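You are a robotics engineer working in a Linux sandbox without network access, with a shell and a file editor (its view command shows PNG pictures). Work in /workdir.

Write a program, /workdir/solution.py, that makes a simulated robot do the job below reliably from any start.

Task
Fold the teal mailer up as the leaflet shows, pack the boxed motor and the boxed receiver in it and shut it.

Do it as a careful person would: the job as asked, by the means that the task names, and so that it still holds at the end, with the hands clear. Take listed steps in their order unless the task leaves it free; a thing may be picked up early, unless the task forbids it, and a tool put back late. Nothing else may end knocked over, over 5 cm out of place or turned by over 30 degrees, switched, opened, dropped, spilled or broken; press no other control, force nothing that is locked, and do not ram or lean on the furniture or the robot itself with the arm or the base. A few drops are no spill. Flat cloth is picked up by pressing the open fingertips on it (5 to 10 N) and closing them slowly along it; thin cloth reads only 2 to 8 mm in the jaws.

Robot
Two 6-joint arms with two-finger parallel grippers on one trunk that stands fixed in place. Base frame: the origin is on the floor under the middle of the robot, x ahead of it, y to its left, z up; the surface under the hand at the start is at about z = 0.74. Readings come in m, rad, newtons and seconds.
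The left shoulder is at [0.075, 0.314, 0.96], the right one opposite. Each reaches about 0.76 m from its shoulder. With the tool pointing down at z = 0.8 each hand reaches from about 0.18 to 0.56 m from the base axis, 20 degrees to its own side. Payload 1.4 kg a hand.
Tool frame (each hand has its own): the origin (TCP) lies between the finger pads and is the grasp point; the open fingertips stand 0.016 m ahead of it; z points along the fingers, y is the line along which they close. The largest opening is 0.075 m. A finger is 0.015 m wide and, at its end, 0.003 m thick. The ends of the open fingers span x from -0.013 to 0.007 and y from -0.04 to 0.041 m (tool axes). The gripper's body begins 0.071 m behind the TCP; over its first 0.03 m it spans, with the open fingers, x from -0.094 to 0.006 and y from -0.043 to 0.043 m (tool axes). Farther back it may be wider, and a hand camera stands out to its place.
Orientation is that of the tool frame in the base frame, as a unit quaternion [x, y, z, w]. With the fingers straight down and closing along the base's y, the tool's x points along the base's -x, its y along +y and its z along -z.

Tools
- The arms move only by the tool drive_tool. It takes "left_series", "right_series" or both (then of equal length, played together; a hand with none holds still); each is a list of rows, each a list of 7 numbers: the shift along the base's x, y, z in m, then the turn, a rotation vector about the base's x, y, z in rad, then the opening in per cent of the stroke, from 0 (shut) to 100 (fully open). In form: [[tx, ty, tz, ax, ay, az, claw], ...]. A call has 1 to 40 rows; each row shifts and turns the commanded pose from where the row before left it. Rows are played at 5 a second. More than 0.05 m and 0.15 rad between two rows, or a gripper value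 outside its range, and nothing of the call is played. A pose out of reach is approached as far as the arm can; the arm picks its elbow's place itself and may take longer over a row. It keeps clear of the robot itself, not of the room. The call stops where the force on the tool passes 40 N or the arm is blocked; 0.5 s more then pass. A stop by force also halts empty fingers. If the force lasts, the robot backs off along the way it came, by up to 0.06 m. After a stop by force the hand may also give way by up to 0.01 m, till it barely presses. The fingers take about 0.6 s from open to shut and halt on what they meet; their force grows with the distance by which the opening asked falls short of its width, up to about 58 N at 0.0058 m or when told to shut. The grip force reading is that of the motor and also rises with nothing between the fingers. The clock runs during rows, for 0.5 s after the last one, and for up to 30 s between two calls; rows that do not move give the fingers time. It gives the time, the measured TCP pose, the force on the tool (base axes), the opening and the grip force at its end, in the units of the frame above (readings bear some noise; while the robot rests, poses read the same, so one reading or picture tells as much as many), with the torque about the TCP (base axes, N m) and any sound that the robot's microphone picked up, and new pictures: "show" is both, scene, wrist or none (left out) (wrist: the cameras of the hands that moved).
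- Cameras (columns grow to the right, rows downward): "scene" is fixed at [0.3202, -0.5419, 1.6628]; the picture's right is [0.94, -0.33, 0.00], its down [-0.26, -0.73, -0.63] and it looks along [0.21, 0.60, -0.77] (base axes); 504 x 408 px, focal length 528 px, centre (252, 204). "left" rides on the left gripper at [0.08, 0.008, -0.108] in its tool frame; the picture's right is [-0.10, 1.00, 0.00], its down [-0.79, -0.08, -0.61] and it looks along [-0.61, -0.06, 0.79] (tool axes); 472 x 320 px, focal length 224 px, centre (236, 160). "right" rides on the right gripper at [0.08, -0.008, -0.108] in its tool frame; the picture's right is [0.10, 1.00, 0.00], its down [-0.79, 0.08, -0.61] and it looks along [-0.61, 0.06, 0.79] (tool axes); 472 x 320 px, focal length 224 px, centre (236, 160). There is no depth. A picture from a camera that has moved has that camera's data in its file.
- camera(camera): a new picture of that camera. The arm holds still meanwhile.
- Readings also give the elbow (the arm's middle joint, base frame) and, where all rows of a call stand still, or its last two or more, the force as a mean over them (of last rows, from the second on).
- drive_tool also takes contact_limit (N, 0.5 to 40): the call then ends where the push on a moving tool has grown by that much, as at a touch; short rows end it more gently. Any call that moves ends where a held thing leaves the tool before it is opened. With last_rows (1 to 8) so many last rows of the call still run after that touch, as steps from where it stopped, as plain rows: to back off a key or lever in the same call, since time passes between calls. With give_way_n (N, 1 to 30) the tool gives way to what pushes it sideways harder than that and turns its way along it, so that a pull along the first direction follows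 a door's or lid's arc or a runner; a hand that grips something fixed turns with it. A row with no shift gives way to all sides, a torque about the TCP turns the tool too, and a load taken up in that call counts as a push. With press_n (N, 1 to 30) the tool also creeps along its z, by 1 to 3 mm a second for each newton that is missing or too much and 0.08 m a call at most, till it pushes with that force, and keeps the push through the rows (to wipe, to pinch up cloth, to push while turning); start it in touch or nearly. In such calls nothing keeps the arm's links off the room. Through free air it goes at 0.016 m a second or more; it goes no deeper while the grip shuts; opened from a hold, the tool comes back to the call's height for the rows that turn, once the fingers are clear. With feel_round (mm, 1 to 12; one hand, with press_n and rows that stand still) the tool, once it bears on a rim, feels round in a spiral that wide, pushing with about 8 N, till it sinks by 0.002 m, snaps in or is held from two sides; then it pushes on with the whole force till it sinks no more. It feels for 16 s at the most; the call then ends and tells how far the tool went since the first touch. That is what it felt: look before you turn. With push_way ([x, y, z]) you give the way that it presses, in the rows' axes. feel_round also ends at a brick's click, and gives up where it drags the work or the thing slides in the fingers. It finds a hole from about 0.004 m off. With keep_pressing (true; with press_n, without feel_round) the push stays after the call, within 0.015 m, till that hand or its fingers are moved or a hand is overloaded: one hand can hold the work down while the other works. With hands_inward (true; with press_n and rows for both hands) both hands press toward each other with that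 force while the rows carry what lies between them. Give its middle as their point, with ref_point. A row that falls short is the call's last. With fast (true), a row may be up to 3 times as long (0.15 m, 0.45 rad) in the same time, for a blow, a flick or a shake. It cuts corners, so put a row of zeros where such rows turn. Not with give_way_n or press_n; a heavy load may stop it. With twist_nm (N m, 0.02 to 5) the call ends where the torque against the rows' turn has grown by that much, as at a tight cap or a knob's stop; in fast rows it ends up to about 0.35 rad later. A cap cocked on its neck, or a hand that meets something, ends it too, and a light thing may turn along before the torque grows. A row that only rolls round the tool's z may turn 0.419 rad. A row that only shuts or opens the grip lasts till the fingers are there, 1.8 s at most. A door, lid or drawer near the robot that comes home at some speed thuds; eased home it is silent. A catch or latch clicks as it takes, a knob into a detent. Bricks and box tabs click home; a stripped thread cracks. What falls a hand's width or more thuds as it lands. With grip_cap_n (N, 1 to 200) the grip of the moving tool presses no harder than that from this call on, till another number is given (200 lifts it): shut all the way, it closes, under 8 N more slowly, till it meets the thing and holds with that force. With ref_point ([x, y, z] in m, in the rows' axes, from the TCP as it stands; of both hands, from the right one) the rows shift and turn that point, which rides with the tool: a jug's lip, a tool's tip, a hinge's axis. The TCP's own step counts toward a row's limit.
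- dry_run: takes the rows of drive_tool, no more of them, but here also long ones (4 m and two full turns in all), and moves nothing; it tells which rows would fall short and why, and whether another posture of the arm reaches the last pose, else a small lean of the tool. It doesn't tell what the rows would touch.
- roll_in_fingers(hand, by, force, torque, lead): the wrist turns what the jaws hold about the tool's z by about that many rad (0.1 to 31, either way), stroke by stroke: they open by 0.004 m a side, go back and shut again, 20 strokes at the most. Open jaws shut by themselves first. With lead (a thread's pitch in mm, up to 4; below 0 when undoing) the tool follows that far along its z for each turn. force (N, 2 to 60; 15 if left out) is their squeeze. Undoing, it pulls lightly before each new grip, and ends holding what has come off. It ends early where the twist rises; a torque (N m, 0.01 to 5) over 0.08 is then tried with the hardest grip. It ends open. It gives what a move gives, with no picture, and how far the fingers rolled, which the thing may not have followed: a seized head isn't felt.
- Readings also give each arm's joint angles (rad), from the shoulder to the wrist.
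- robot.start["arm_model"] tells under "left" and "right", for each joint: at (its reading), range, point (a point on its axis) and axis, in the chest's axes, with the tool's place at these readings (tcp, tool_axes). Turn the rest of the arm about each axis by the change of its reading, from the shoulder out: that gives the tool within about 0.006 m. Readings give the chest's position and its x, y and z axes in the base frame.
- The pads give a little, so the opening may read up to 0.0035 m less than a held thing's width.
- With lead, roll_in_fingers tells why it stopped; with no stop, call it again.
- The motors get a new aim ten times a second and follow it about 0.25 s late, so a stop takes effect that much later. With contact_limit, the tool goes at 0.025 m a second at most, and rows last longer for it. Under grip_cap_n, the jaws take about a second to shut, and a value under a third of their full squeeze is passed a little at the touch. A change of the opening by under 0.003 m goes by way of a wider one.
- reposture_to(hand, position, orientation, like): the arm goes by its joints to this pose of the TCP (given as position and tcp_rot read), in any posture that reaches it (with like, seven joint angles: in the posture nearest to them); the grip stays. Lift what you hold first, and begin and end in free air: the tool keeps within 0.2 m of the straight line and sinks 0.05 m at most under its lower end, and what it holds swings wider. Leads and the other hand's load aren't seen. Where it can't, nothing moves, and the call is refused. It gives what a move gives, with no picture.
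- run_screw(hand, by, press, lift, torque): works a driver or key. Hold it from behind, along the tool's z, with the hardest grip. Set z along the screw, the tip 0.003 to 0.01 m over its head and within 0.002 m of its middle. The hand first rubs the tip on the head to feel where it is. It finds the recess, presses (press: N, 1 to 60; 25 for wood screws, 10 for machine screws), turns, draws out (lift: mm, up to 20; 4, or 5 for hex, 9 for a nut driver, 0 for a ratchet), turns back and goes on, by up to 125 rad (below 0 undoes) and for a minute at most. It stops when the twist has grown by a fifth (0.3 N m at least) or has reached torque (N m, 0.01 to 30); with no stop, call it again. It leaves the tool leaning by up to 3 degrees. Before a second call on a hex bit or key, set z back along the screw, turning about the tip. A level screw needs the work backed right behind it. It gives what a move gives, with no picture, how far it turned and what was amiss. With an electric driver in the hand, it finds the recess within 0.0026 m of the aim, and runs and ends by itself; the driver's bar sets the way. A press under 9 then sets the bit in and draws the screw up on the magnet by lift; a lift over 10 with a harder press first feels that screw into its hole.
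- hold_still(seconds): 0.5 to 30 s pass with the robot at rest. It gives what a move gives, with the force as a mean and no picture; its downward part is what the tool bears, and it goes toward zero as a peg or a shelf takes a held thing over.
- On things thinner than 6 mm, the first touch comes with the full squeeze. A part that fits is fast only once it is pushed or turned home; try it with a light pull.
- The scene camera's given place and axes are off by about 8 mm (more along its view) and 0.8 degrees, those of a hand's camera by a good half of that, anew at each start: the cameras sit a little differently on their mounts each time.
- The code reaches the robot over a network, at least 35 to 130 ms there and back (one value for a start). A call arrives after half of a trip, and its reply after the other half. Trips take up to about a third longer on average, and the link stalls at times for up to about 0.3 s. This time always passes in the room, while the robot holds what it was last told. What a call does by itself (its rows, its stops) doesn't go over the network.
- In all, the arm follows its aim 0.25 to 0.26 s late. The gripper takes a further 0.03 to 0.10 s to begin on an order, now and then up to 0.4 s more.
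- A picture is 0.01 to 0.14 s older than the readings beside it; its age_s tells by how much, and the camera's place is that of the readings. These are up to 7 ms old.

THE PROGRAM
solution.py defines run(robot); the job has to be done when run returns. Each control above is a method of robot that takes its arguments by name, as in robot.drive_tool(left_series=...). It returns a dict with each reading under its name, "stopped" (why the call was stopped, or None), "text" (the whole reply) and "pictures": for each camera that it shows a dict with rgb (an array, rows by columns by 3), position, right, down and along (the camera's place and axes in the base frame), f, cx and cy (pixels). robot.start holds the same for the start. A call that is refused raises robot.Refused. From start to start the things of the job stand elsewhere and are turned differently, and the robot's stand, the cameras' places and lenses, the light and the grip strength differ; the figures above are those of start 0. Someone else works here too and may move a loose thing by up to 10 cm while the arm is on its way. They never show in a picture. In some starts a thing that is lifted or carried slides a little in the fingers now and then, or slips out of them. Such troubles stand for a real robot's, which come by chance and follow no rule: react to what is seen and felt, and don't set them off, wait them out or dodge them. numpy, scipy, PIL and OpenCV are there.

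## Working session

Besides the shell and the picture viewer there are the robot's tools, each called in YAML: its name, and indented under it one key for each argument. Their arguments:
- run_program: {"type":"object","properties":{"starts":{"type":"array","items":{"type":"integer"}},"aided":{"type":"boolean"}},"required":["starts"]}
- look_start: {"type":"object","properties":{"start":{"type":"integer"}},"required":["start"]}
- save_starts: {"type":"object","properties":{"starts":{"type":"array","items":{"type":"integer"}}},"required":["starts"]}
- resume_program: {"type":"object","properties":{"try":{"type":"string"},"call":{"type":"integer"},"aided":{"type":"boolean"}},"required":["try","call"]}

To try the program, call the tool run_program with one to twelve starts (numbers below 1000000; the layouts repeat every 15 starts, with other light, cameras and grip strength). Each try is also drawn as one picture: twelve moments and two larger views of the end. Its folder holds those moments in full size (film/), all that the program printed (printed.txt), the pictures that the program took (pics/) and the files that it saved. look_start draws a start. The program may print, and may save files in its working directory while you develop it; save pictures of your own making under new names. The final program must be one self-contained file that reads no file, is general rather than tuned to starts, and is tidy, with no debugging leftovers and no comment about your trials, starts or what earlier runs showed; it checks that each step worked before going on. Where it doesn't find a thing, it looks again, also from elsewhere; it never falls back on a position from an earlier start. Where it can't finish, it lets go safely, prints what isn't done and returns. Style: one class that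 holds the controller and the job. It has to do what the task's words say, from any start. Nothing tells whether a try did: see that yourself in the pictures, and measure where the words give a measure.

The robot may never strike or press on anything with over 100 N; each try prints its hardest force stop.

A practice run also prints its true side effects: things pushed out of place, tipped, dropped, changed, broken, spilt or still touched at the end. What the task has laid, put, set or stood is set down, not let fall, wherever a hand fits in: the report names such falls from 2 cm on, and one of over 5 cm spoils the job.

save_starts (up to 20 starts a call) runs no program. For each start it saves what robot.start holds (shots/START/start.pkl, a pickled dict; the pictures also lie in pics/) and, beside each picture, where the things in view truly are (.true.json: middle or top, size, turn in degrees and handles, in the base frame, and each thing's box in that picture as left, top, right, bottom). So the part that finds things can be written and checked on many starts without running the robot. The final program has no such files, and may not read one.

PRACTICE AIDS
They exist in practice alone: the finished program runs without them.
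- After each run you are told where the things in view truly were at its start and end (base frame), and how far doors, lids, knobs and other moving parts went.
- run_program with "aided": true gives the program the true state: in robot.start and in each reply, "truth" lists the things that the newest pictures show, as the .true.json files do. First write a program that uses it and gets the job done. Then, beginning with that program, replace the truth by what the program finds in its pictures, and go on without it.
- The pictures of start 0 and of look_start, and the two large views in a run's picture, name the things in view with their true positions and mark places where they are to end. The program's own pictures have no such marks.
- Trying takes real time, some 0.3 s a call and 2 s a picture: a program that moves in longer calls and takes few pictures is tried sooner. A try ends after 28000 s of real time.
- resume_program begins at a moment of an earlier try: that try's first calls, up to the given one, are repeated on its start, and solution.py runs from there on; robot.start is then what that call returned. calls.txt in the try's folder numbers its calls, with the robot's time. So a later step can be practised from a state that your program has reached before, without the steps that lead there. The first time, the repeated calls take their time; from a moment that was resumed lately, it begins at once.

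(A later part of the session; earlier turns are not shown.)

```bash
cd /workdir/src; wc -l *.py; cat 0_head.py 1_arm.py
```

```text
   166 0_head.py
   217 1_arm.py
   353 2_see.py
   125 3_cal.py
   232 4_boxes.py
   123 4_lay.py
    69 5_tools.py
   178 6_walls.py
   131 7_sides.py
   119 8_lid.py
   185 8_run.py
     3 9_tail.py
   115 dev.py
    10 ed.py
    25 mk.py
  2051 total
"""Fold a roll-end mailer, pack two boxed parts in it and shut it.

Lengths are in mm and forces in N. The mailer's frame has its origin under the middle of its
floor, x to the right-hand wall, y to the lid and z up. Moves are written for the right hand
(side +1) and mirrored for the left one (side -1). A tool pose is that of the fingertips.
"""
import re
from contextlib import suppress
from functools import partial
from types import SimpleNamespace

import cv2
import numpy as np
from scipy.ndimage import map_coordinates
from scipy.spatial.transform import Rotation

RIGHT, LEFT = 1, -1
HANDS = {RIGHT: 'right', LEFT: 'left'}
TABLE = 740.0
CARD = 3.0
TIP_AHEAD = 16.0
STROKE = 75.0
X, Y, Z = np.eye(3)
TCP = np.eye(4) - TIP_AHEAD * np.outer(np.eye(4)[2], np.eye(4)[3])
ROW_UNITS = np.array([1e3, 1e3, 1e3, 1, 1, 1])  # the robot takes rows to four decimals of m and rad

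JOINTS = [0, 1, 3, 4, 5, 6]
STIFFNESS = np.array([80, 80, 80, 10, 10, 10]) * 1e3
FRICTION = np.array([4.5, 12, 9.5, 8, 7.5, 7]) * 1e-3
# Spread of the arm's errors: joint zeros, joint gains, sag, place of the base, camera mount.
ERROR_SPREAD = np.r_[[.05] * 6, [.015] * 6, .003, .003, .015, .015, [4] * 3, [.005] * 3,
                     [5] * 3, [.01] * 3]
LINK_WEIGHTS = np.triu(np.tile([1.5, 1, .5, 1.2], (4, 1))) * 9.81e-3
USUAL_POSTURE = np.array([.4, .8, 1.3, .8, 1.57, 0])
EASY_JOINTS = np.array([[-1.2, -1.2, .3, -1.35, .4, -1.85], [2, 1.9, 2.6, 1.4, 2.7, 1.85]])
# One finger's cross-sections: distance behind the tip, least x, thickness.
FINGER = np.array([(0, -7, 2.5), (21, -26, 8), (33, -40, 13), (45, -60, 22), (54, -82, 28),
                   (63, -100, 28), (72, -100, 28)])
FINGER_EDGES = np.array([(x, sign * np.interp(behind, FINGER[:, 0], FINGER[:, 2]), -behind)
                         for behind in range(55) for sign in (1, -1)
                         for x in np.linspace(np.interp(behind, FINGER[:, 0], FINGER[:, 1]), 6, 5)])
TIP_CORNER = np.array([5.5, 1.3, 0])

# The flat blank. Each panel: parent, direction away from its crease, place of the crease, outline.
BLANK = {
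    'floor': (None, None, 0, [(-83.2, -44.5), (83.2, -44.5), (83.2, 44.5), (-83.2, 44.5)]),
    'front': ('floor', -Y, 44.5, [(80, -44.5), (-80, -44.5), (-80, -100.1), (-10.7, -100.1),
                                  (-7.6, -92.4), (0, -89.3), (7.6, -92.4), (10.7, -100.1),
                                  (80, -100.1)]),
    'back': ('floor', Y, 44.5, [(-80, 44.5), (80, 44.5), (80, 101.3), (-80, 101.3)]),
    'lid': ('back', Y, 101.3, [(-72, 101.3), (72, 101.3), (72, 187.1), (-72, 187.1)]),
    'tuck': ('lid', Y, 187.1, [(-66.4, 187.1), (66.4, 187.1), (66.4, 220), (61.8, 229.2),
                               (52, 237.5), (-52, 237.5), (-61.8, 229.2), (-66.4, 220)]),
}
for _s in HANDS:
    for _name, _parent, _crease, _outline in [
        ('front ear', 'front', 80, [(80, -98.3), (95, -97.1), (119, -82.6), (119, -52),
                                    (115, -47.5), (80, -47.5)]),
        ('back ear', 'back', 80, [(80, 47.5), (115, 47.5), (119, 52), (119, 82.6), (95, 97.1),
                                  (80, 98.3)]),
        ('wing', 'lid', 72, [(72, 105), (78, 105.5), (88, 109.2), (98, 115.2), (109.2, 127),
                             (118.8, 141), (118.8, 164), (72, 179.3)]),
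        ('outer', 'floor', 83.2, [(83.2, -45.6), (140.2, -45.6), (140.2, 45.6), (83.2, 45.6)]),
        ('top', ('outer', _s), 140.2, [(140.2, -41.6), (147.1, -41.3), (147.1, 41.3),
                                       (140.2, 41.6)]),
        ('inner', ('top', _s), 147.1, [(147.1, -41.3), (200, -38.7), (200, 38.7), (147.1, 41.3)]),
    ]:
        BLANK[_name, _s] = (_parent, _s * X, _crease, [(_s * x, y) for x, y in _outline[::_s]])
PANELS = list(BLANK)
CREASE_INSET = 1.2  # by so much a folded crease is rounded off
BLANK_MIDDLE = np.array([0, 45., 0])
# Pairs of nooks in the blank's outline (x, y, direction out of it); a fingertip in each holds the blank fast.
NOOKS = [[(side * x, y, 90 + side * (way - 90)) for x, y, way in pair] for side in HANDS
         for pair in [((122, -49, -45), (-122, 49, 135)), ((75, 182, 40), (-122, -49, 225)), ((75, 182, 40), (0, -93, -90))]]
BOXES = {'motor': (46, 46, 20), 'receiver': (54, 36, 16)}
GRIP_HEIGHT = 8.0
BOX_SQUEEZE = 25
# Where the hands pass low over the table: middle along y, and half sizes, in the mailer's frame.
HAND_ZONES = [(-28, (320, 33)), (50, (255, 110)), (50, (200, 135))]
# Places (from the base, in the mailer's axes) and attitudes from which the whole mat is seen.
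LOOKOUTS = [((200, 300, 200), (10, 30, 30)), ((330, 370, 220), (0, 0, 70)), ((230, 430, 200), (15, 0, 0))]
# Places in the mailer's frame, and attitudes, from which it is inspected.
INSPECTIONS = [((190, -20, 130), (30, 70, 20)), ((150, -80, 190), (20, 40, 20)), ((200, 10, 210), (15, 70, 50))]
# Places over the blank's middle, and attitudes, from which the hand cameras are calibrated.
FIRST_VIEWS = [((120, -90, 130), (20, 40, 25)), ((110, -60, 80), (15, 50, 0)), ((150, -50, 70), (45, 80, 5)),
               ((130, -120, 80), (35, 15, 55)), ((130, -40, 60), (25, 45, 30))]
CLOSE_VIEWS = [((100, -90, 90), (10, 40, 20)), ((170, -50, 45), (45, 90, 0)), ((135, -130, 50), (40, 5, 75)),
               ((90, 0, 60), (55, 85, 5)), ((90, -70, 45), (25, 20, -20)), ((110, -30, 130), (35, 50, 30)),
               ((200, -60, 60), (15, 60, 10))]


class Failed(Exception):
    """A step did not work."""


def frame(rotation=np.eye(3), place=(0, 0, 0)):
    result = np.eye(4)
    result[:3, :3], result[:3, 3] = rotation, place
    return result


def spin(vector):
    """Rotation matrix of a rotation vector."""
    return cv2.Rodrigues(np.asarray(vector, float))[0]


def turn(axis, degrees):
    return spin(np.asarray(axis) * np.radians(degrees))


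def turn_between(start, end):
    """Rotation vector that takes one frame's axes to another's."""
    r = end[:3, :3] @ start[:3, :3].T
    half = np.array([r[2, 1] - r[1, 2], r[0, 2] - r[2, 0], r[1, 0] - r[0, 1]]) / 2
    sine = np.sqrt(half @ half) + 1e-12
    return half * np.arctan2(sine, (r.trace() - 1) / 2) / sine


def cross(a, b):
    return a[..., [1, 2, 0]] * b[..., [2, 0, 1]] - a[..., [2, 0, 1]] * b[..., [1, 2, 0]]


def hinge(axis, point, radians):
    rotation = spin(axis * radians)
    return frame(rotation, point - rotation @ point)


def carry(pose, points):
    return np.asarray(points, float) @ pose[:3, :3].T + pose[:3, 3]


def nudge(pose, twist):
    """A pose shifted by twist[:3] and turned about its own origin by twist[3:]."""
    return frame(spin(twist[3:]) @ pose[:3, :3], pose[:3, 3] + twist[:3])


def twist_between(start, end):
    return np.concatenate([end[:3, 3] - start[:3, 3], turn_between(start, end)])


def attitude(tilt, heading, yaw, skew=0):
    """Axes of the right tool: its camera yawed from the front to the right, its tip tilted
    towards a heading (0 to the lid, 90 to the left), and a last turn about the closing line."""
    return (turn(turn(Z, heading) @ X, tilt) @ turn(Z, yaw + 90) @ np.diag([-1., 1, -1])
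            @ turn(Y, skew))


def wrap(degrees, period=360):
    return (degrees + period / 2) % period - period / 2


class MailerJob:
    """The controller of both arms, the cameras' model of the mailer, and the job's steps."""

    def __init__(self, robot):
        self.robot = robot
        self.reading = robot.start
        self.arms = {side: self.new_arm(side) for side in HANDS}
        self.scene_error = np.zeros(6)
        self.state = np.zeros(2 + len(PANELS))
        self.spread = np.diag(np.r_[400, 400, .01, [1e-6] * (len(PANELS) - 1)])
        self.sightings, self.blank_places, self.fingertips = [], [], {}
        self.clicked, self.latched, self.tries = False, set(), 0
        self.boxes, self.target, self.room_map = {}, (400, 0), None
        self.build_blank()

    # ---- The arms' geometry ----

    def new_arm(self, side):
        model = self.reading['arm_model'][HANDS[side]]
        chest = np.array(self.reading['chest position']) * 1e3
        axes = np.array(model['axis'])[JOINTS]
        tool = frame(Rotation.from_matrix(np.array(model['tool_axes']).T).as_matrix(),
                     np.array(model['tcp']) * 1e3 + chest) @ frame(place=TIP_AHEAD * Z)
        arm = SimpleNamespace(
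            side=side, name=HANDS[side], zero=np.array(model['at'])[JOINTS], tool=tool,
            limits=np.array(model['range'])[JOINTS], axes=axes / np.linalg.norm(axes, axis=1)[:, None],
            points=np.array(model['point'])[JOINTS] * 1e3 + chest, errors=np.zeros(len(ERROR_SPREAD)),
            local=np.zeros(6), way=np.zeros(6), force=np.zeros(3))
        arm.screws = np.array([(hinge(axis, point, np.pi / 2) - hinge(axis, point, -np.pi / 2)) / 2
                               for axis, point in zip(arm.axes, arm.points)])
        arm.opening = min(STROKE, self.reading[arm.name + '_gripper_width'] * 1e3)
        self.read_arm(arm)
        arm.aim, arm.wanted = arm.read, arm.joints
        arm.goal = self.true_pose(arm, arm.joints)
        arm.mount = np.linalg.inv(arm.read) @ self.given_camera(self.reading['pictures'][arm.name])
        return arm

    def read_arm(self, arm):
        reading = self.reading
        arm.read = frame(Rotation.from_quat(reading[arm.name + '_tcp_rot']).as_matrix(),
                         np.array(reading[arm.name + '_position']) * 1e3) @ frame(place=TIP_AHEAD * Z)
        arm.joints = self.solve(arm, arm.read, np.array(reading[arm.name + '_joint angles'])[JOINTS])[0]
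        arm.width = reading[arm.name + '_gripper_width'] * 1e3

    @staticmethod
    def chain(arm, joints):
        """The ideal arm's tip pose, with a point on each joint's axis and those axes."""
        angles = (joints - arm.zero)[:, None, None]
        links = np.eye(4) + np.sin(angles) * arm.screws + (1 - np.cos(angles)) * (arm.screws @ arm.screws)
        for index in range(1, 6):
            links[index] = links[index - 1] @ links[index]
        points = (links[:, :3, :3] @ arm.points[..., None])[..., 0] + links[:, :3, 3]
        return links[5] @ arm.tool, points, (links[:, :3, :3] @ arm.axes[..., None])[..., 0]

    def levers(self, arm, joints):
        """How the tip moves with each joint."""
        pose, points, axes = self.chain(arm, joints)
        return cross(axes, pose[:3, 3] - points)

    def solve(self, arm, target, joints):
        """The ideal arm's joint angles for a tip pose, and how far they fall short of it."""
        scale = np.r_[1, 1, 1, 200, 200, 200]
        for _ in range(50):
            pose, points, axes = self.chain(arm, joints)
            miss = twist_between(pose, target) * scale
            if np.linalg.norm(miss) < .01:
                break
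            slope = np.hstack([cross(axes, pose[:3, 3] - points), 200 * axes]).T
            step = np.linalg.solve(slope.T @ slope + 10 * np.eye(6), slope.T @ miss)
            joints = joints + step * min(1, .4 / np.abs(step).max())
        return joints, np.linalg.norm(miss)

    def joint_errors(self, arm, joints, errors):
        """By how much the joints truly stand off their readings."""
        pose, points, axes = self.chain(arm, joints)
        middles = np.vstack([(points[1:4] + points[2:5]) / 2, carry(pose, (-35, 0, -130))])
        levers = np.einsum('jk,jki->ji', LINK_WEIGHTS, middles - points[1:5, None])
        result = errors[:6] + errors[6:12] * (joints - USUAL_POSTURE)
        result[1:5] += errors[12:16] * cross(levers, axes[1:5])[:, 2]
        return result

    @staticmethod
    def base_error(errors):
        middle = frame(place=(400, 0, TABLE))
        return nudge(middle, errors[16:22]) @ np.linalg.inv(middle)

    def true_pose(self, arm, joints, errors=None):
        errors = arm.errors if errors is None else errors
        pose = self.chain(arm, joints + self.joint_errors(arm, joints, errors))[0]
        return nudge(self.base_error(errors) @ pose, arm.local)

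    def joints_for(self, arm, pose, near):
        """The readings at which the tip truly has this pose."""
        ideal = np.linalg.inv(self.base_error(arm.errors)) @ nudge(pose, -arm.local)
        true, miss = self.solve(arm, ideal, near)
        joints = true - self.joint_errors(arm, true, arm.errors)
        joints = true - self.joint_errors(arm, joints, arm.errors)
        if miss > .5 or (joints < arm.limits[:, 0] + .03).any() or (joints > arm.limits[:, 1] - .03).any():
            MailerJob.unreach = ('UNREACH', arm.name, carry(np.linalg.inv(self.mailer()), pose[:3, 3]).round(), joints.round(2), round(miss))  #D
            raise Failed(f'the {arm.name} hand cannot reach its place')
        return joints

    def tip(self, side):
        """Where the fingertips are, in the mailer's frame as the right hand would have it."""
        arm = self.arms[side]
        place = self.true_pose(arm, arm.joints)[:3, 3]
        return carry(np.linalg.inv(self.mailer()), place) * (side, 1, 1)

    # ---- Motion ----

    def at(self, side, place, axes, opening=0, push=(0, 0, 0), origin=None):
        """A waypoint from its right-handed description in the mailer's (or another) frame."""
        origin = self.mailer() if origin is None else origin
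        mirror = np.diag([side, 1., 1])
        pose = origin @ frame(mirror @ axes @ np.diag([1., side, 1]), mirror @ place)
        return SimpleNamespace(pose=pose, opening=opening, push=origin[:3, :3] @ mirror @ push)

    def plan(self, arm, waypoints, pace):
        """Rows through the waypoints that allow for the joints' friction and for the push."""
        steps, last = [], SimpleNamespace(pose=arm.goal, opening=arm.opening, push=arm.force)
        for number, point in enumerate(waypoints):
            twist = twist_between(last.pose, point.pose)
            length = max(np.linalg.norm(twist[:3]) / pace, np.linalg.norm(twist[3:]) / min(.12, pace / 150),
                         np.linalg.norm(point.push - last.push) / 3, 1)
            shares = np.linspace(0, 1, int(np.ceil(length - .01)) + 1)[1:]
            if point is waypoints[-1] and np.linalg.norm(twist[:3]) / len(shares) > 8:
                shares = np.r_[shares[:-1], 1 - np.array([.4, .12, 0]) / len(shares)]
            steps += [(number, nudge(last.pose, twist * share), point.opening,
                       last.push + (point.push - last.push) * share) for share in shares]
            last = point
        after = SimpleNamespace(**vars(arm))
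        rows, after.bound_for = [], []
        for number, pose, opening, push in steps:
            if pose[2, 3] < TABLE - 12:
                raise Failed('a move would go through the table')
            joints = self.joints_for(arm, pose, after.wanted)
            after.way = np.clip(after.way + (joints - after.wanted) / .002, -1, 1)
            lead = FRICTION * after.way + self.levers(arm, joints) @ push / STIFFNESS
            aim = self.chain(arm, joints + lead)[0]
            after.rows = getattr(after, 'rows', [])[:len(rows)] + [(joints, joints + lead, opening)]  #D
            tcp = after.aim @ TCP
            twist = twist_between(tcp, aim @ TCP)
            parts = int(max(np.linalg.norm(twist[:3]) / 49, np.linalg.norm(twist[3:]) / .148)) + 1
            row = np.round(twist / ROW_UNITS / parts, 4)
            rows += [[*row, opening / STROKE * 100]] * parts
            after.bound_for += [number] * parts
            after.aim = nudge(tcp, row * ROW_UNITS * parts) @ np.linalg.inv(TCP)
            after.wanted, after.goal, after.opening, after.force = joints, pose, opening, push
        return rows, after

    def move(self, paths, pace=35, **options):
        """Take one or both hands through waypoints at `pace` mm a row."""
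        plans = {side: self.plan(self.arms[side], path, pace) for side, path in paths.items()}
        count = max(len(rows) for rows, _ in plans.values())
        series = {}
        for side, (rows, after) in plans.items():
            rows += [[0] * 6 + rows[-1][6:]] * (count - len(rows))
            series[after.name + '_series'] = np.array(rows, float).tolist()
            vars(self.arms[side]).update(vars(after))
        for first in range(0, count, 40):
            self.reading = self.robot.drive_tool(
                **{name: rows[first:first + 40] for name, rows in series.items()}, **options)
            self.calls += 1  #D
            for arm in self.arms.values():
                self.read_arm(arm)
            self.trace(paths)  #D
            self.clicked |= 'click' in self.reading['text']
            stopped = self.reading['stopped'] or ''
            if stopped or 'approached as far' in self.reading['text']:
                holding = {side: [SimpleNamespace(pose=arm.goal, opening=arm.opening, push=arm.force)]
                           for side, arm in self.arms.items() if arm.force.any()}
                for side in HANDS if stopped else paths:
                    self.start_afresh(self.arms[side])
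                row = re.search(r'row (\d+)', self.reading['text'])
                if 'left the tool' not in stopped or not row:
                    raise Failed('an arm was stopped on its way')
                # Card that slips between the fingers ends a call too; the rest of the way still holds.
                done = first + int(row[1])
                rest = {side: path[self.arms[side].bound_for[:done][-1]:] for side, path in paths.items()}
                return self.move({**holding, **rest}, pace, **options)

    def travel(self, paths):
        """Take free hands through waypoints, or as near to them as they get."""
        try:
            if paths:
                self.move(paths)
        except Failed:
            for side in paths:
                self.resume_aim(side)

    def steer(self, side, path, pace=6):
        """Take a hand to one waypoint after another, making up for how far it missed the last."""
        arm, extra = self.arms[side], np.zeros(3)
        for point in path:
            self.move({side: [SimpleNamespace(**{**vars(point), 'pose': frame(place=extra) @ point.pose})]}, pace)
            extra = np.clip(extra + .7 * (point.pose - self.true_pose(arm, arm.joints))[:3, 3], -10, 10)
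            if getattr(point, 'peek', None): self.log(point.peek, extra, self.peek(-side))  #D

    def wait(self, seconds):
        self.robot.hold_still(seconds=seconds)
        self.calls += 1  #D

    def start_afresh(self, arm):
        """After a stop the robot aims at where the hand is."""
        arm.aim, arm.wanted, arm.goal = arm.read, arm.joints, self.true_pose(arm, arm.joints)
        arm.way, arm.force = np.zeros(6), np.zeros(3)

    def resume_aim(self, side):
        """Tell the robot outright to aim at where a free hand is."""
        arm = self.arms[side]
        tcp = arm.read @ TCP
        with suppress(self.robot.Refused):
            self.calls += 1  #D
            self.reading = self.robot.reposture_to(
                hand=arm.name, position=(tcp[:3, 3] / 1e3).tolist(), like=self.reading[arm.name + '_joint angles'],
                orientation=Rotation.from_matrix(tcp[:3, :3]).as_quat().tolist())
            self.start_afresh(arm)
            self.read_arm(arm)

    def felt(self, side):
        """The force that the tip exerts, from how far the joints trail their aims (base axes)."""
        arm = self.arms[side]
        trail = self.solve(arm, arm.aim, arm.joints)[0] - arm.joints - FRICTION * arm.way
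        return np.linalg.lstsq(self.levers(arm, arm.joints) / (STIFFNESS * FRICTION)[:, None],
                               trail / FRICTION, rcond=None)[0]

    def here(self, side, shift=(0, 0, 0), opening=None):
        """The hand's present goal as a waypoint, shifted along the base's axes."""
        arm = self.arms[side]
        return SimpleNamespace(pose=frame(place=shift) @ arm.goal, push=np.zeros(3),
                               opening=arm.opening if opening is None else opening)
```

```bash
cd /workdir/src; cat 4_lay.py 5_tools.py
```

```text
    # ---- Laying things out ----

    def find_blank(self, views=None):
        """Look for the flat blank all over the mat."""
        for number in range(2 * len(LOOKOUTS)):
            views = views or self.survey(number)
            start = self.search(views, np.r_[450, 0, 0, self.state[3:]], 280, range(0, 360, 6))
            for view in views:
                view.doubt = view.doubt * (3 if self.sightings else 10)
            fit = self.fit(views, start, np.diag(np.r_[100, 100, .01, [1e-6] * (len(PANELS) - 1)]), (16, 12, 8, 5, 3, 2, 1.2, .8))
            self.log('found', fit.state[:2], np.degrees(fit.state[2]), fit.share, fit.sought.sum(), self.peek())  #D
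            if fit.share > .6:
                self.state[:3], self.spread[:3, :3] = fit.state[:3], np.diag([9, 9, 4e-4])
                self.spread[:3, 3:], self.spread[3:, :3] = 0, 0
                for arm in self.arms.values():
                    arm.goal = self.true_pose(arm, arm.wanted)
                return
            views = None
        raise Failed('the blank is nowhere to be seen')

    def map_mat(self, views):
        """Find how far the bare mat goes, and choose where on it the mailer is to be folded."""
        votes = 0
        for view in views:
            near, farther = (cv2.dilate(self.silhouette(view, self.state), np.ones((size, size))) for size in (13, 35))
            red, _, blue = np.moveaxis(view.rgb, 2, 0)
            warmth, seen = (red - blue) / (red + blue + 10), (near == 0) & (view.hidden == 0)
            if (seen & (farther > 0)).sum() > 200:
                usual = np.median(warmth[seen & (farther > 0)])
                votes = votes + usual * self.from_above(view, np.where(warmth < .45 * usual, 1, -1) * seen, (500, 0), 500, 5, 0)
        foreign = np.uint8((votes > 0) & (np.arange(201) > 86)[:, None])
        foreign = cv2.morphologyEx(cv2.morphologyEx(foreign, cv2.MORPH_CLOSE, np.ones((3, 3))), cv2.MORPH_OPEN, np.ones((13, 13)))
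        self.room_map = 5 * cv2.distanceTransform(1 - foreign, cv2.DIST_L2, 5)
        outline = np.c_[self.edge_points, np.zeros(len(self.edge_points))]
        self.target = next(((x, 0) for x in range(405, 350, -5) if self.room(carry(self.square_frame((x, 0)), outline)).min() > 12), (350, 0))
        self.log('target', self.target, 'room', self.room(np.array([[450, 0], [530, 230], [530, -230]])))  #D
        cv2.imwrite('room.png', np.uint8(np.dstack([foreign * 255, np.clip(votes * 300 + 128, 0, 255), np.clip(self.room_map, 0, 255)]))[::-1, ::-1])  #D

    def room(self, points):
        """How far points on the mat are from its far and side ends and from the leaflet."""
        return self.sample(self.room_map, (points[:, 1::-1] + (500, 0)) / 5)

    def next_stroke(self, state):
        """The frame about the blank's middle, and where the next stroke is to take it: x, y and yaw."""
        now = np.r_[carry(self.mailer(state), BLANK_MIDDLE)[:2], state[2]]
        final = carry(self.square_frame(self.target), BLANK_MIDDLE)[:2]
        swing = wrap(-np.pi / 2 - state[2], 2 * np.pi)
        if abs(swing) > .45:
            places = final - np.outer(np.arange(0, 61, 5), (1, 0))
            final = places[np.argmax(np.minimum(self.room(places), 228))]
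            cramped = self.room(now[None])[0] < 215 and np.linalg.norm(now[:2] - final) > 25
            swing = 0 if cramped else np.clip(swing, -1.05, 1.05)
        return now, np.r_[final, now[2] + swing]

    def state_about(self, middle):
        return np.r_[carry(self.mailer(middle), -BLANK_MIDDLE)[:2], middle[2], self.state[3:]]

    def merit(self, name, spots):
        """By how much a box at each spot would be in the way of the blank, the hands or other things (0 or below)."""
        local = carry(np.linalg.inv(self.square_frame(self.target)), np.c_[spots, np.full(len(spots), TABLE)])
        gaps = [np.linalg.norm(np.maximum(np.abs(local[:, :2] - (0, y)) - half, 0), axis=1) - 30 for y, half in HAND_ZONES]
        gaps += [np.linalg.norm(spots - place[:2], axis=1) - 100 for other, place in self.boxes.items() if other != name]
        outline, state = np.c_[self.edge_points, np.zeros(len(self.edge_points))][::3], self.state
        for _ in range(6 if self.angle('back') < 30 else 0):
            for middle in np.linspace(*self.next_stroke(state), 8):
                state = self.state_about(middle)
                gaps.append(2 * np.linalg.norm(spots[:, None] - carry(self.mailer(state), outline)[:, :2], axis=2).min(1) - 90)
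        return np.minimum(np.min(gaps, axis=0), 0)

    def in_nook(self, side, nook, axes, middle, gap=0, height=0):
        """A waypoint with the shut fingertips in a nook of the blank, whose middle is at x, y and yaw."""
        seat = carry(self.mailer(self.state_about(middle)), (*nook[:2], 0) + gap * turn(Z, nook[2]) @ X)
        return self.at(side, (height + self.ahead(axes, Z)) * Z - 3 * axes[:, 0], axes, origin=self.square_frame(seat))

    def choose_nooks(self, start, end):
        """Each hand's nook and attitude for a stroke, so that the hands stay side by side."""
        def slant(pair):
            line = np.arctan2(pair[0][1] - pair[1][1], pair[0][0] - pair[1][0])
            return max(abs(wrap(line + middle[2] + np.pi / 2, 2 * np.pi)) for middle in (start, end))

        for pair in sorted((pair[::order] for pair in NOOKS for order in (1, -1)), key=slant)[:3]:
            holds = {side: (nook, axes) for side, nook in zip(HANDS, pair)
                     for axes in (attitude(16, 90, 0, -32), attitude(0, 90, 0, -8), attitude(8, 90, 0, -18))
                     if all(self.reachable(side, self.in_nook(side, nook, axes, middle, 14, height))
                            for middle in (start, end) for height in (0, 50))}
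            if len(holds) == 2 and slant(pair) < 1.1:
                return holds
        return None

    def slide_blank(self):
        """Take the flat blank between both hands' fingertips and slide it a stroke towards the target."""
        def finger(side, share, gap, height=0, down=0, squeeze=0, drag=0):
            point, soon, inner = (self.in_nook(side, *holds[side], start + (end - start) * (share + later), gap - deeper, height)
                                  for later, deeper in ((0, 0), (.01, 0), (0, 1)))
            way, inward = ((other.pose - point.pose)[:3, 3] for other in (soon, inner))
            point.push = drag * way / (np.linalg.norm(way) + .01) + squeeze * inward - down * Z
            return point

        def go(pace, *steps):
            self.move({side: [finger(side, *step) for step in steps] for side in HANDS}, pace)

        start, goal = self.next_stroke(self.state)
        for part in ((1, 1, 1), (1, 1, .5), (1, 1, 0), (.5, .5, 0)):
            end = start + (goal - start) * part
            holds = self.choose_nooks(start, end)
            if holds:
                break
        self.require(holds, 'the blank is out of reach')
        self.log('stroke', start, end, [h[0] for h in holds.values()])  #D
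        go(35, (0, 14, 50), (0, 14, 10))
        go(4, (0, 14, 0), (0, 14, 0, 3.5), (0, 0, 0, 3.5, 2.5))
        go(7, *[(share, 0, 0, 3.5, 1.5, 2) for share in np.linspace(0, 1, 9)[1:]])
        go(5, (1, 0, 0, 2), (1, 10, 0, 1, -1), (1, 14, 15))
        origin = self.square_frame(end)
        self.move({side: [self.here(side, 35 * Z), self.at(side, (100, -70, 100), attitude(20, 40, 20), origin=origin)] for side in HANDS})
        self.state = self.state_about(end)
        self.find_blank([self.take(side) for side in HANDS])

    def squareness(self):
        """By how many mm the blank lies within its tolerance of the target."""
        start, end = self.next_stroke(self.state)
        return 10 - max(170 * abs(end[2] - start[2]), np.linalg.norm(end[:2] - start[:2]))
    # ---- Handling card ----

    def lie(self, side, name, degrees=None):
        """Where a panel's flat coordinates lie for the right hand, at its own or another angle."""
        panel = name if name in BLANK else (name, side)
        state = self.state.copy()
        if degrees is not None:
            state[2 + PANELS.index(panel)] = np.radians(degrees)
        mirror = np.diag([side, 1., 1, 1])
        return mirror @ np.linalg.inv(self.mailer()) @ self.panel_frames(state)[0][PANELS.index(panel)] @ mirror

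    @staticmethod
    def ahead(axes, way, finger=None):
        """How far the end of the shut fingers, or of one finger, reaches along `way` from its middle."""
        return np.abs(way @ axes) @ (6, 2.5 if finger is None else 1.25, 0)

    def against(self, side, name, point, axes, push=(0, 0, 0), gap=0):
        """A waypoint with the shut fingertips behind a point of a panel and the fingers just touching
        its outer face or its edge; `push` is in the panel's axes."""
        panel = self.lie(side, name)
        local = FINGER_EDGES @ (panel[:3, :3].T @ axes).T + (*point, 0)
        behind = self.panel_at(local[:, :2]) == 1 + PANELS.index(name if name in BLANK else (name, RIGHT))
        return self.at(side, carry(panel, (*point, -gap - local[behind, 2].max())), axes, push=panel[:3, :3] @ push)

    def hold(self, side, place, axes, force=15):
        """Pin the card to the table with shut fingers."""
        x, y, z = place
        z += self.ahead(axes, Z)
        self.move({side: [self.at(side, (x, y, z) - axes[:, 2] * 45, axes), self.at(side, (x, y, z + 6), axes)]})
        self.move({side: [self.at(side, (x, y, z), axes), self.at(side, (x, y, z), axes, push=-force * Z)]}, 4)

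    def let_go(self, side, back=15):
        self.move({side: [self.here(side), self.here(side, 6 * Z),
                          self.here(side, -back * self.arms[side].goal[:3, 2])]}, 12)

    def pry(self, side, name, edge, outward, axes, degrees, force, opening=60):
        """Lift a flat panel by the friction of one fingertip on its edge."""
        lower = axes[:, 1] * -np.sign(axes[2, 1]) * (opening / 2 + 1.25)
        offset = outward * self.ahead(axes, outward, 1) + Z * self.ahead(axes, Z, 1) - lower

        def go(pace, *steps):
            path = []
            for angle, gap, rise, inward, up in steps:
                panel = self.lie(side, name, angle)
                path.append(self.at(side, carry(panel, edge) + offset + gap * outward + rise * Z, axes, opening,
                                    panel[:3, :3] @ (up * Z - inward * outward)))
            self.move({side: path}, pace)

        go(35, (0, 12, 35, 0, 0), (0, 7, 6, 0, 0))
        self.look(side)
        go(4, (0, 7, 0, 0, 0), (0, 7, 0, 0, -4))
        go(3, (0, 0, 0, 2.5, -4), (0, 0, 0, force + 2.5, -3.5))
        go(3, (0, 0, 0, force, -1), (0, 0, 0, force, 0),
           *[(angle, 0, 0, force, force * .4) for angle in np.linspace(0, degrees, 5)[1:]])
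        self.log(self.peek(side))  #D
        go(6, (degrees * .6, 0, 0, force / 2, 0), (degrees / 2, 0, 0, 0, 0), (degrees / 2, 20, 0, 0, 0))

    def note(self, side, name, degrees, doubt=8):
        self.expect(name if name in BLANK else (name, side), degrees, doubt)

    def pinch(self, side, name, degrees, point, axes, opening=0, back=0, **options):
        """A waypoint with the fingers about a panel that stands at this angle; `axes` are given for the flat panel."""
        panel = self.lie(side, name, degrees)
        return self.at(side, carry(panel, (*point, CARD / 2) - back * axes[:, 2]), panel[:3, :3] @ axes, opening, **options)

    def shifted(self, side, point, shift):
        """A waypoint shifted along the mailer's axes, without its push."""
        shift = self.mailer()[:3, :3] @ (np.array(shift) * (side, 1, 1))
        return SimpleNamespace(pose=frame(place=shift) @ point.pose, opening=point.opening, push=np.zeros(3))
```

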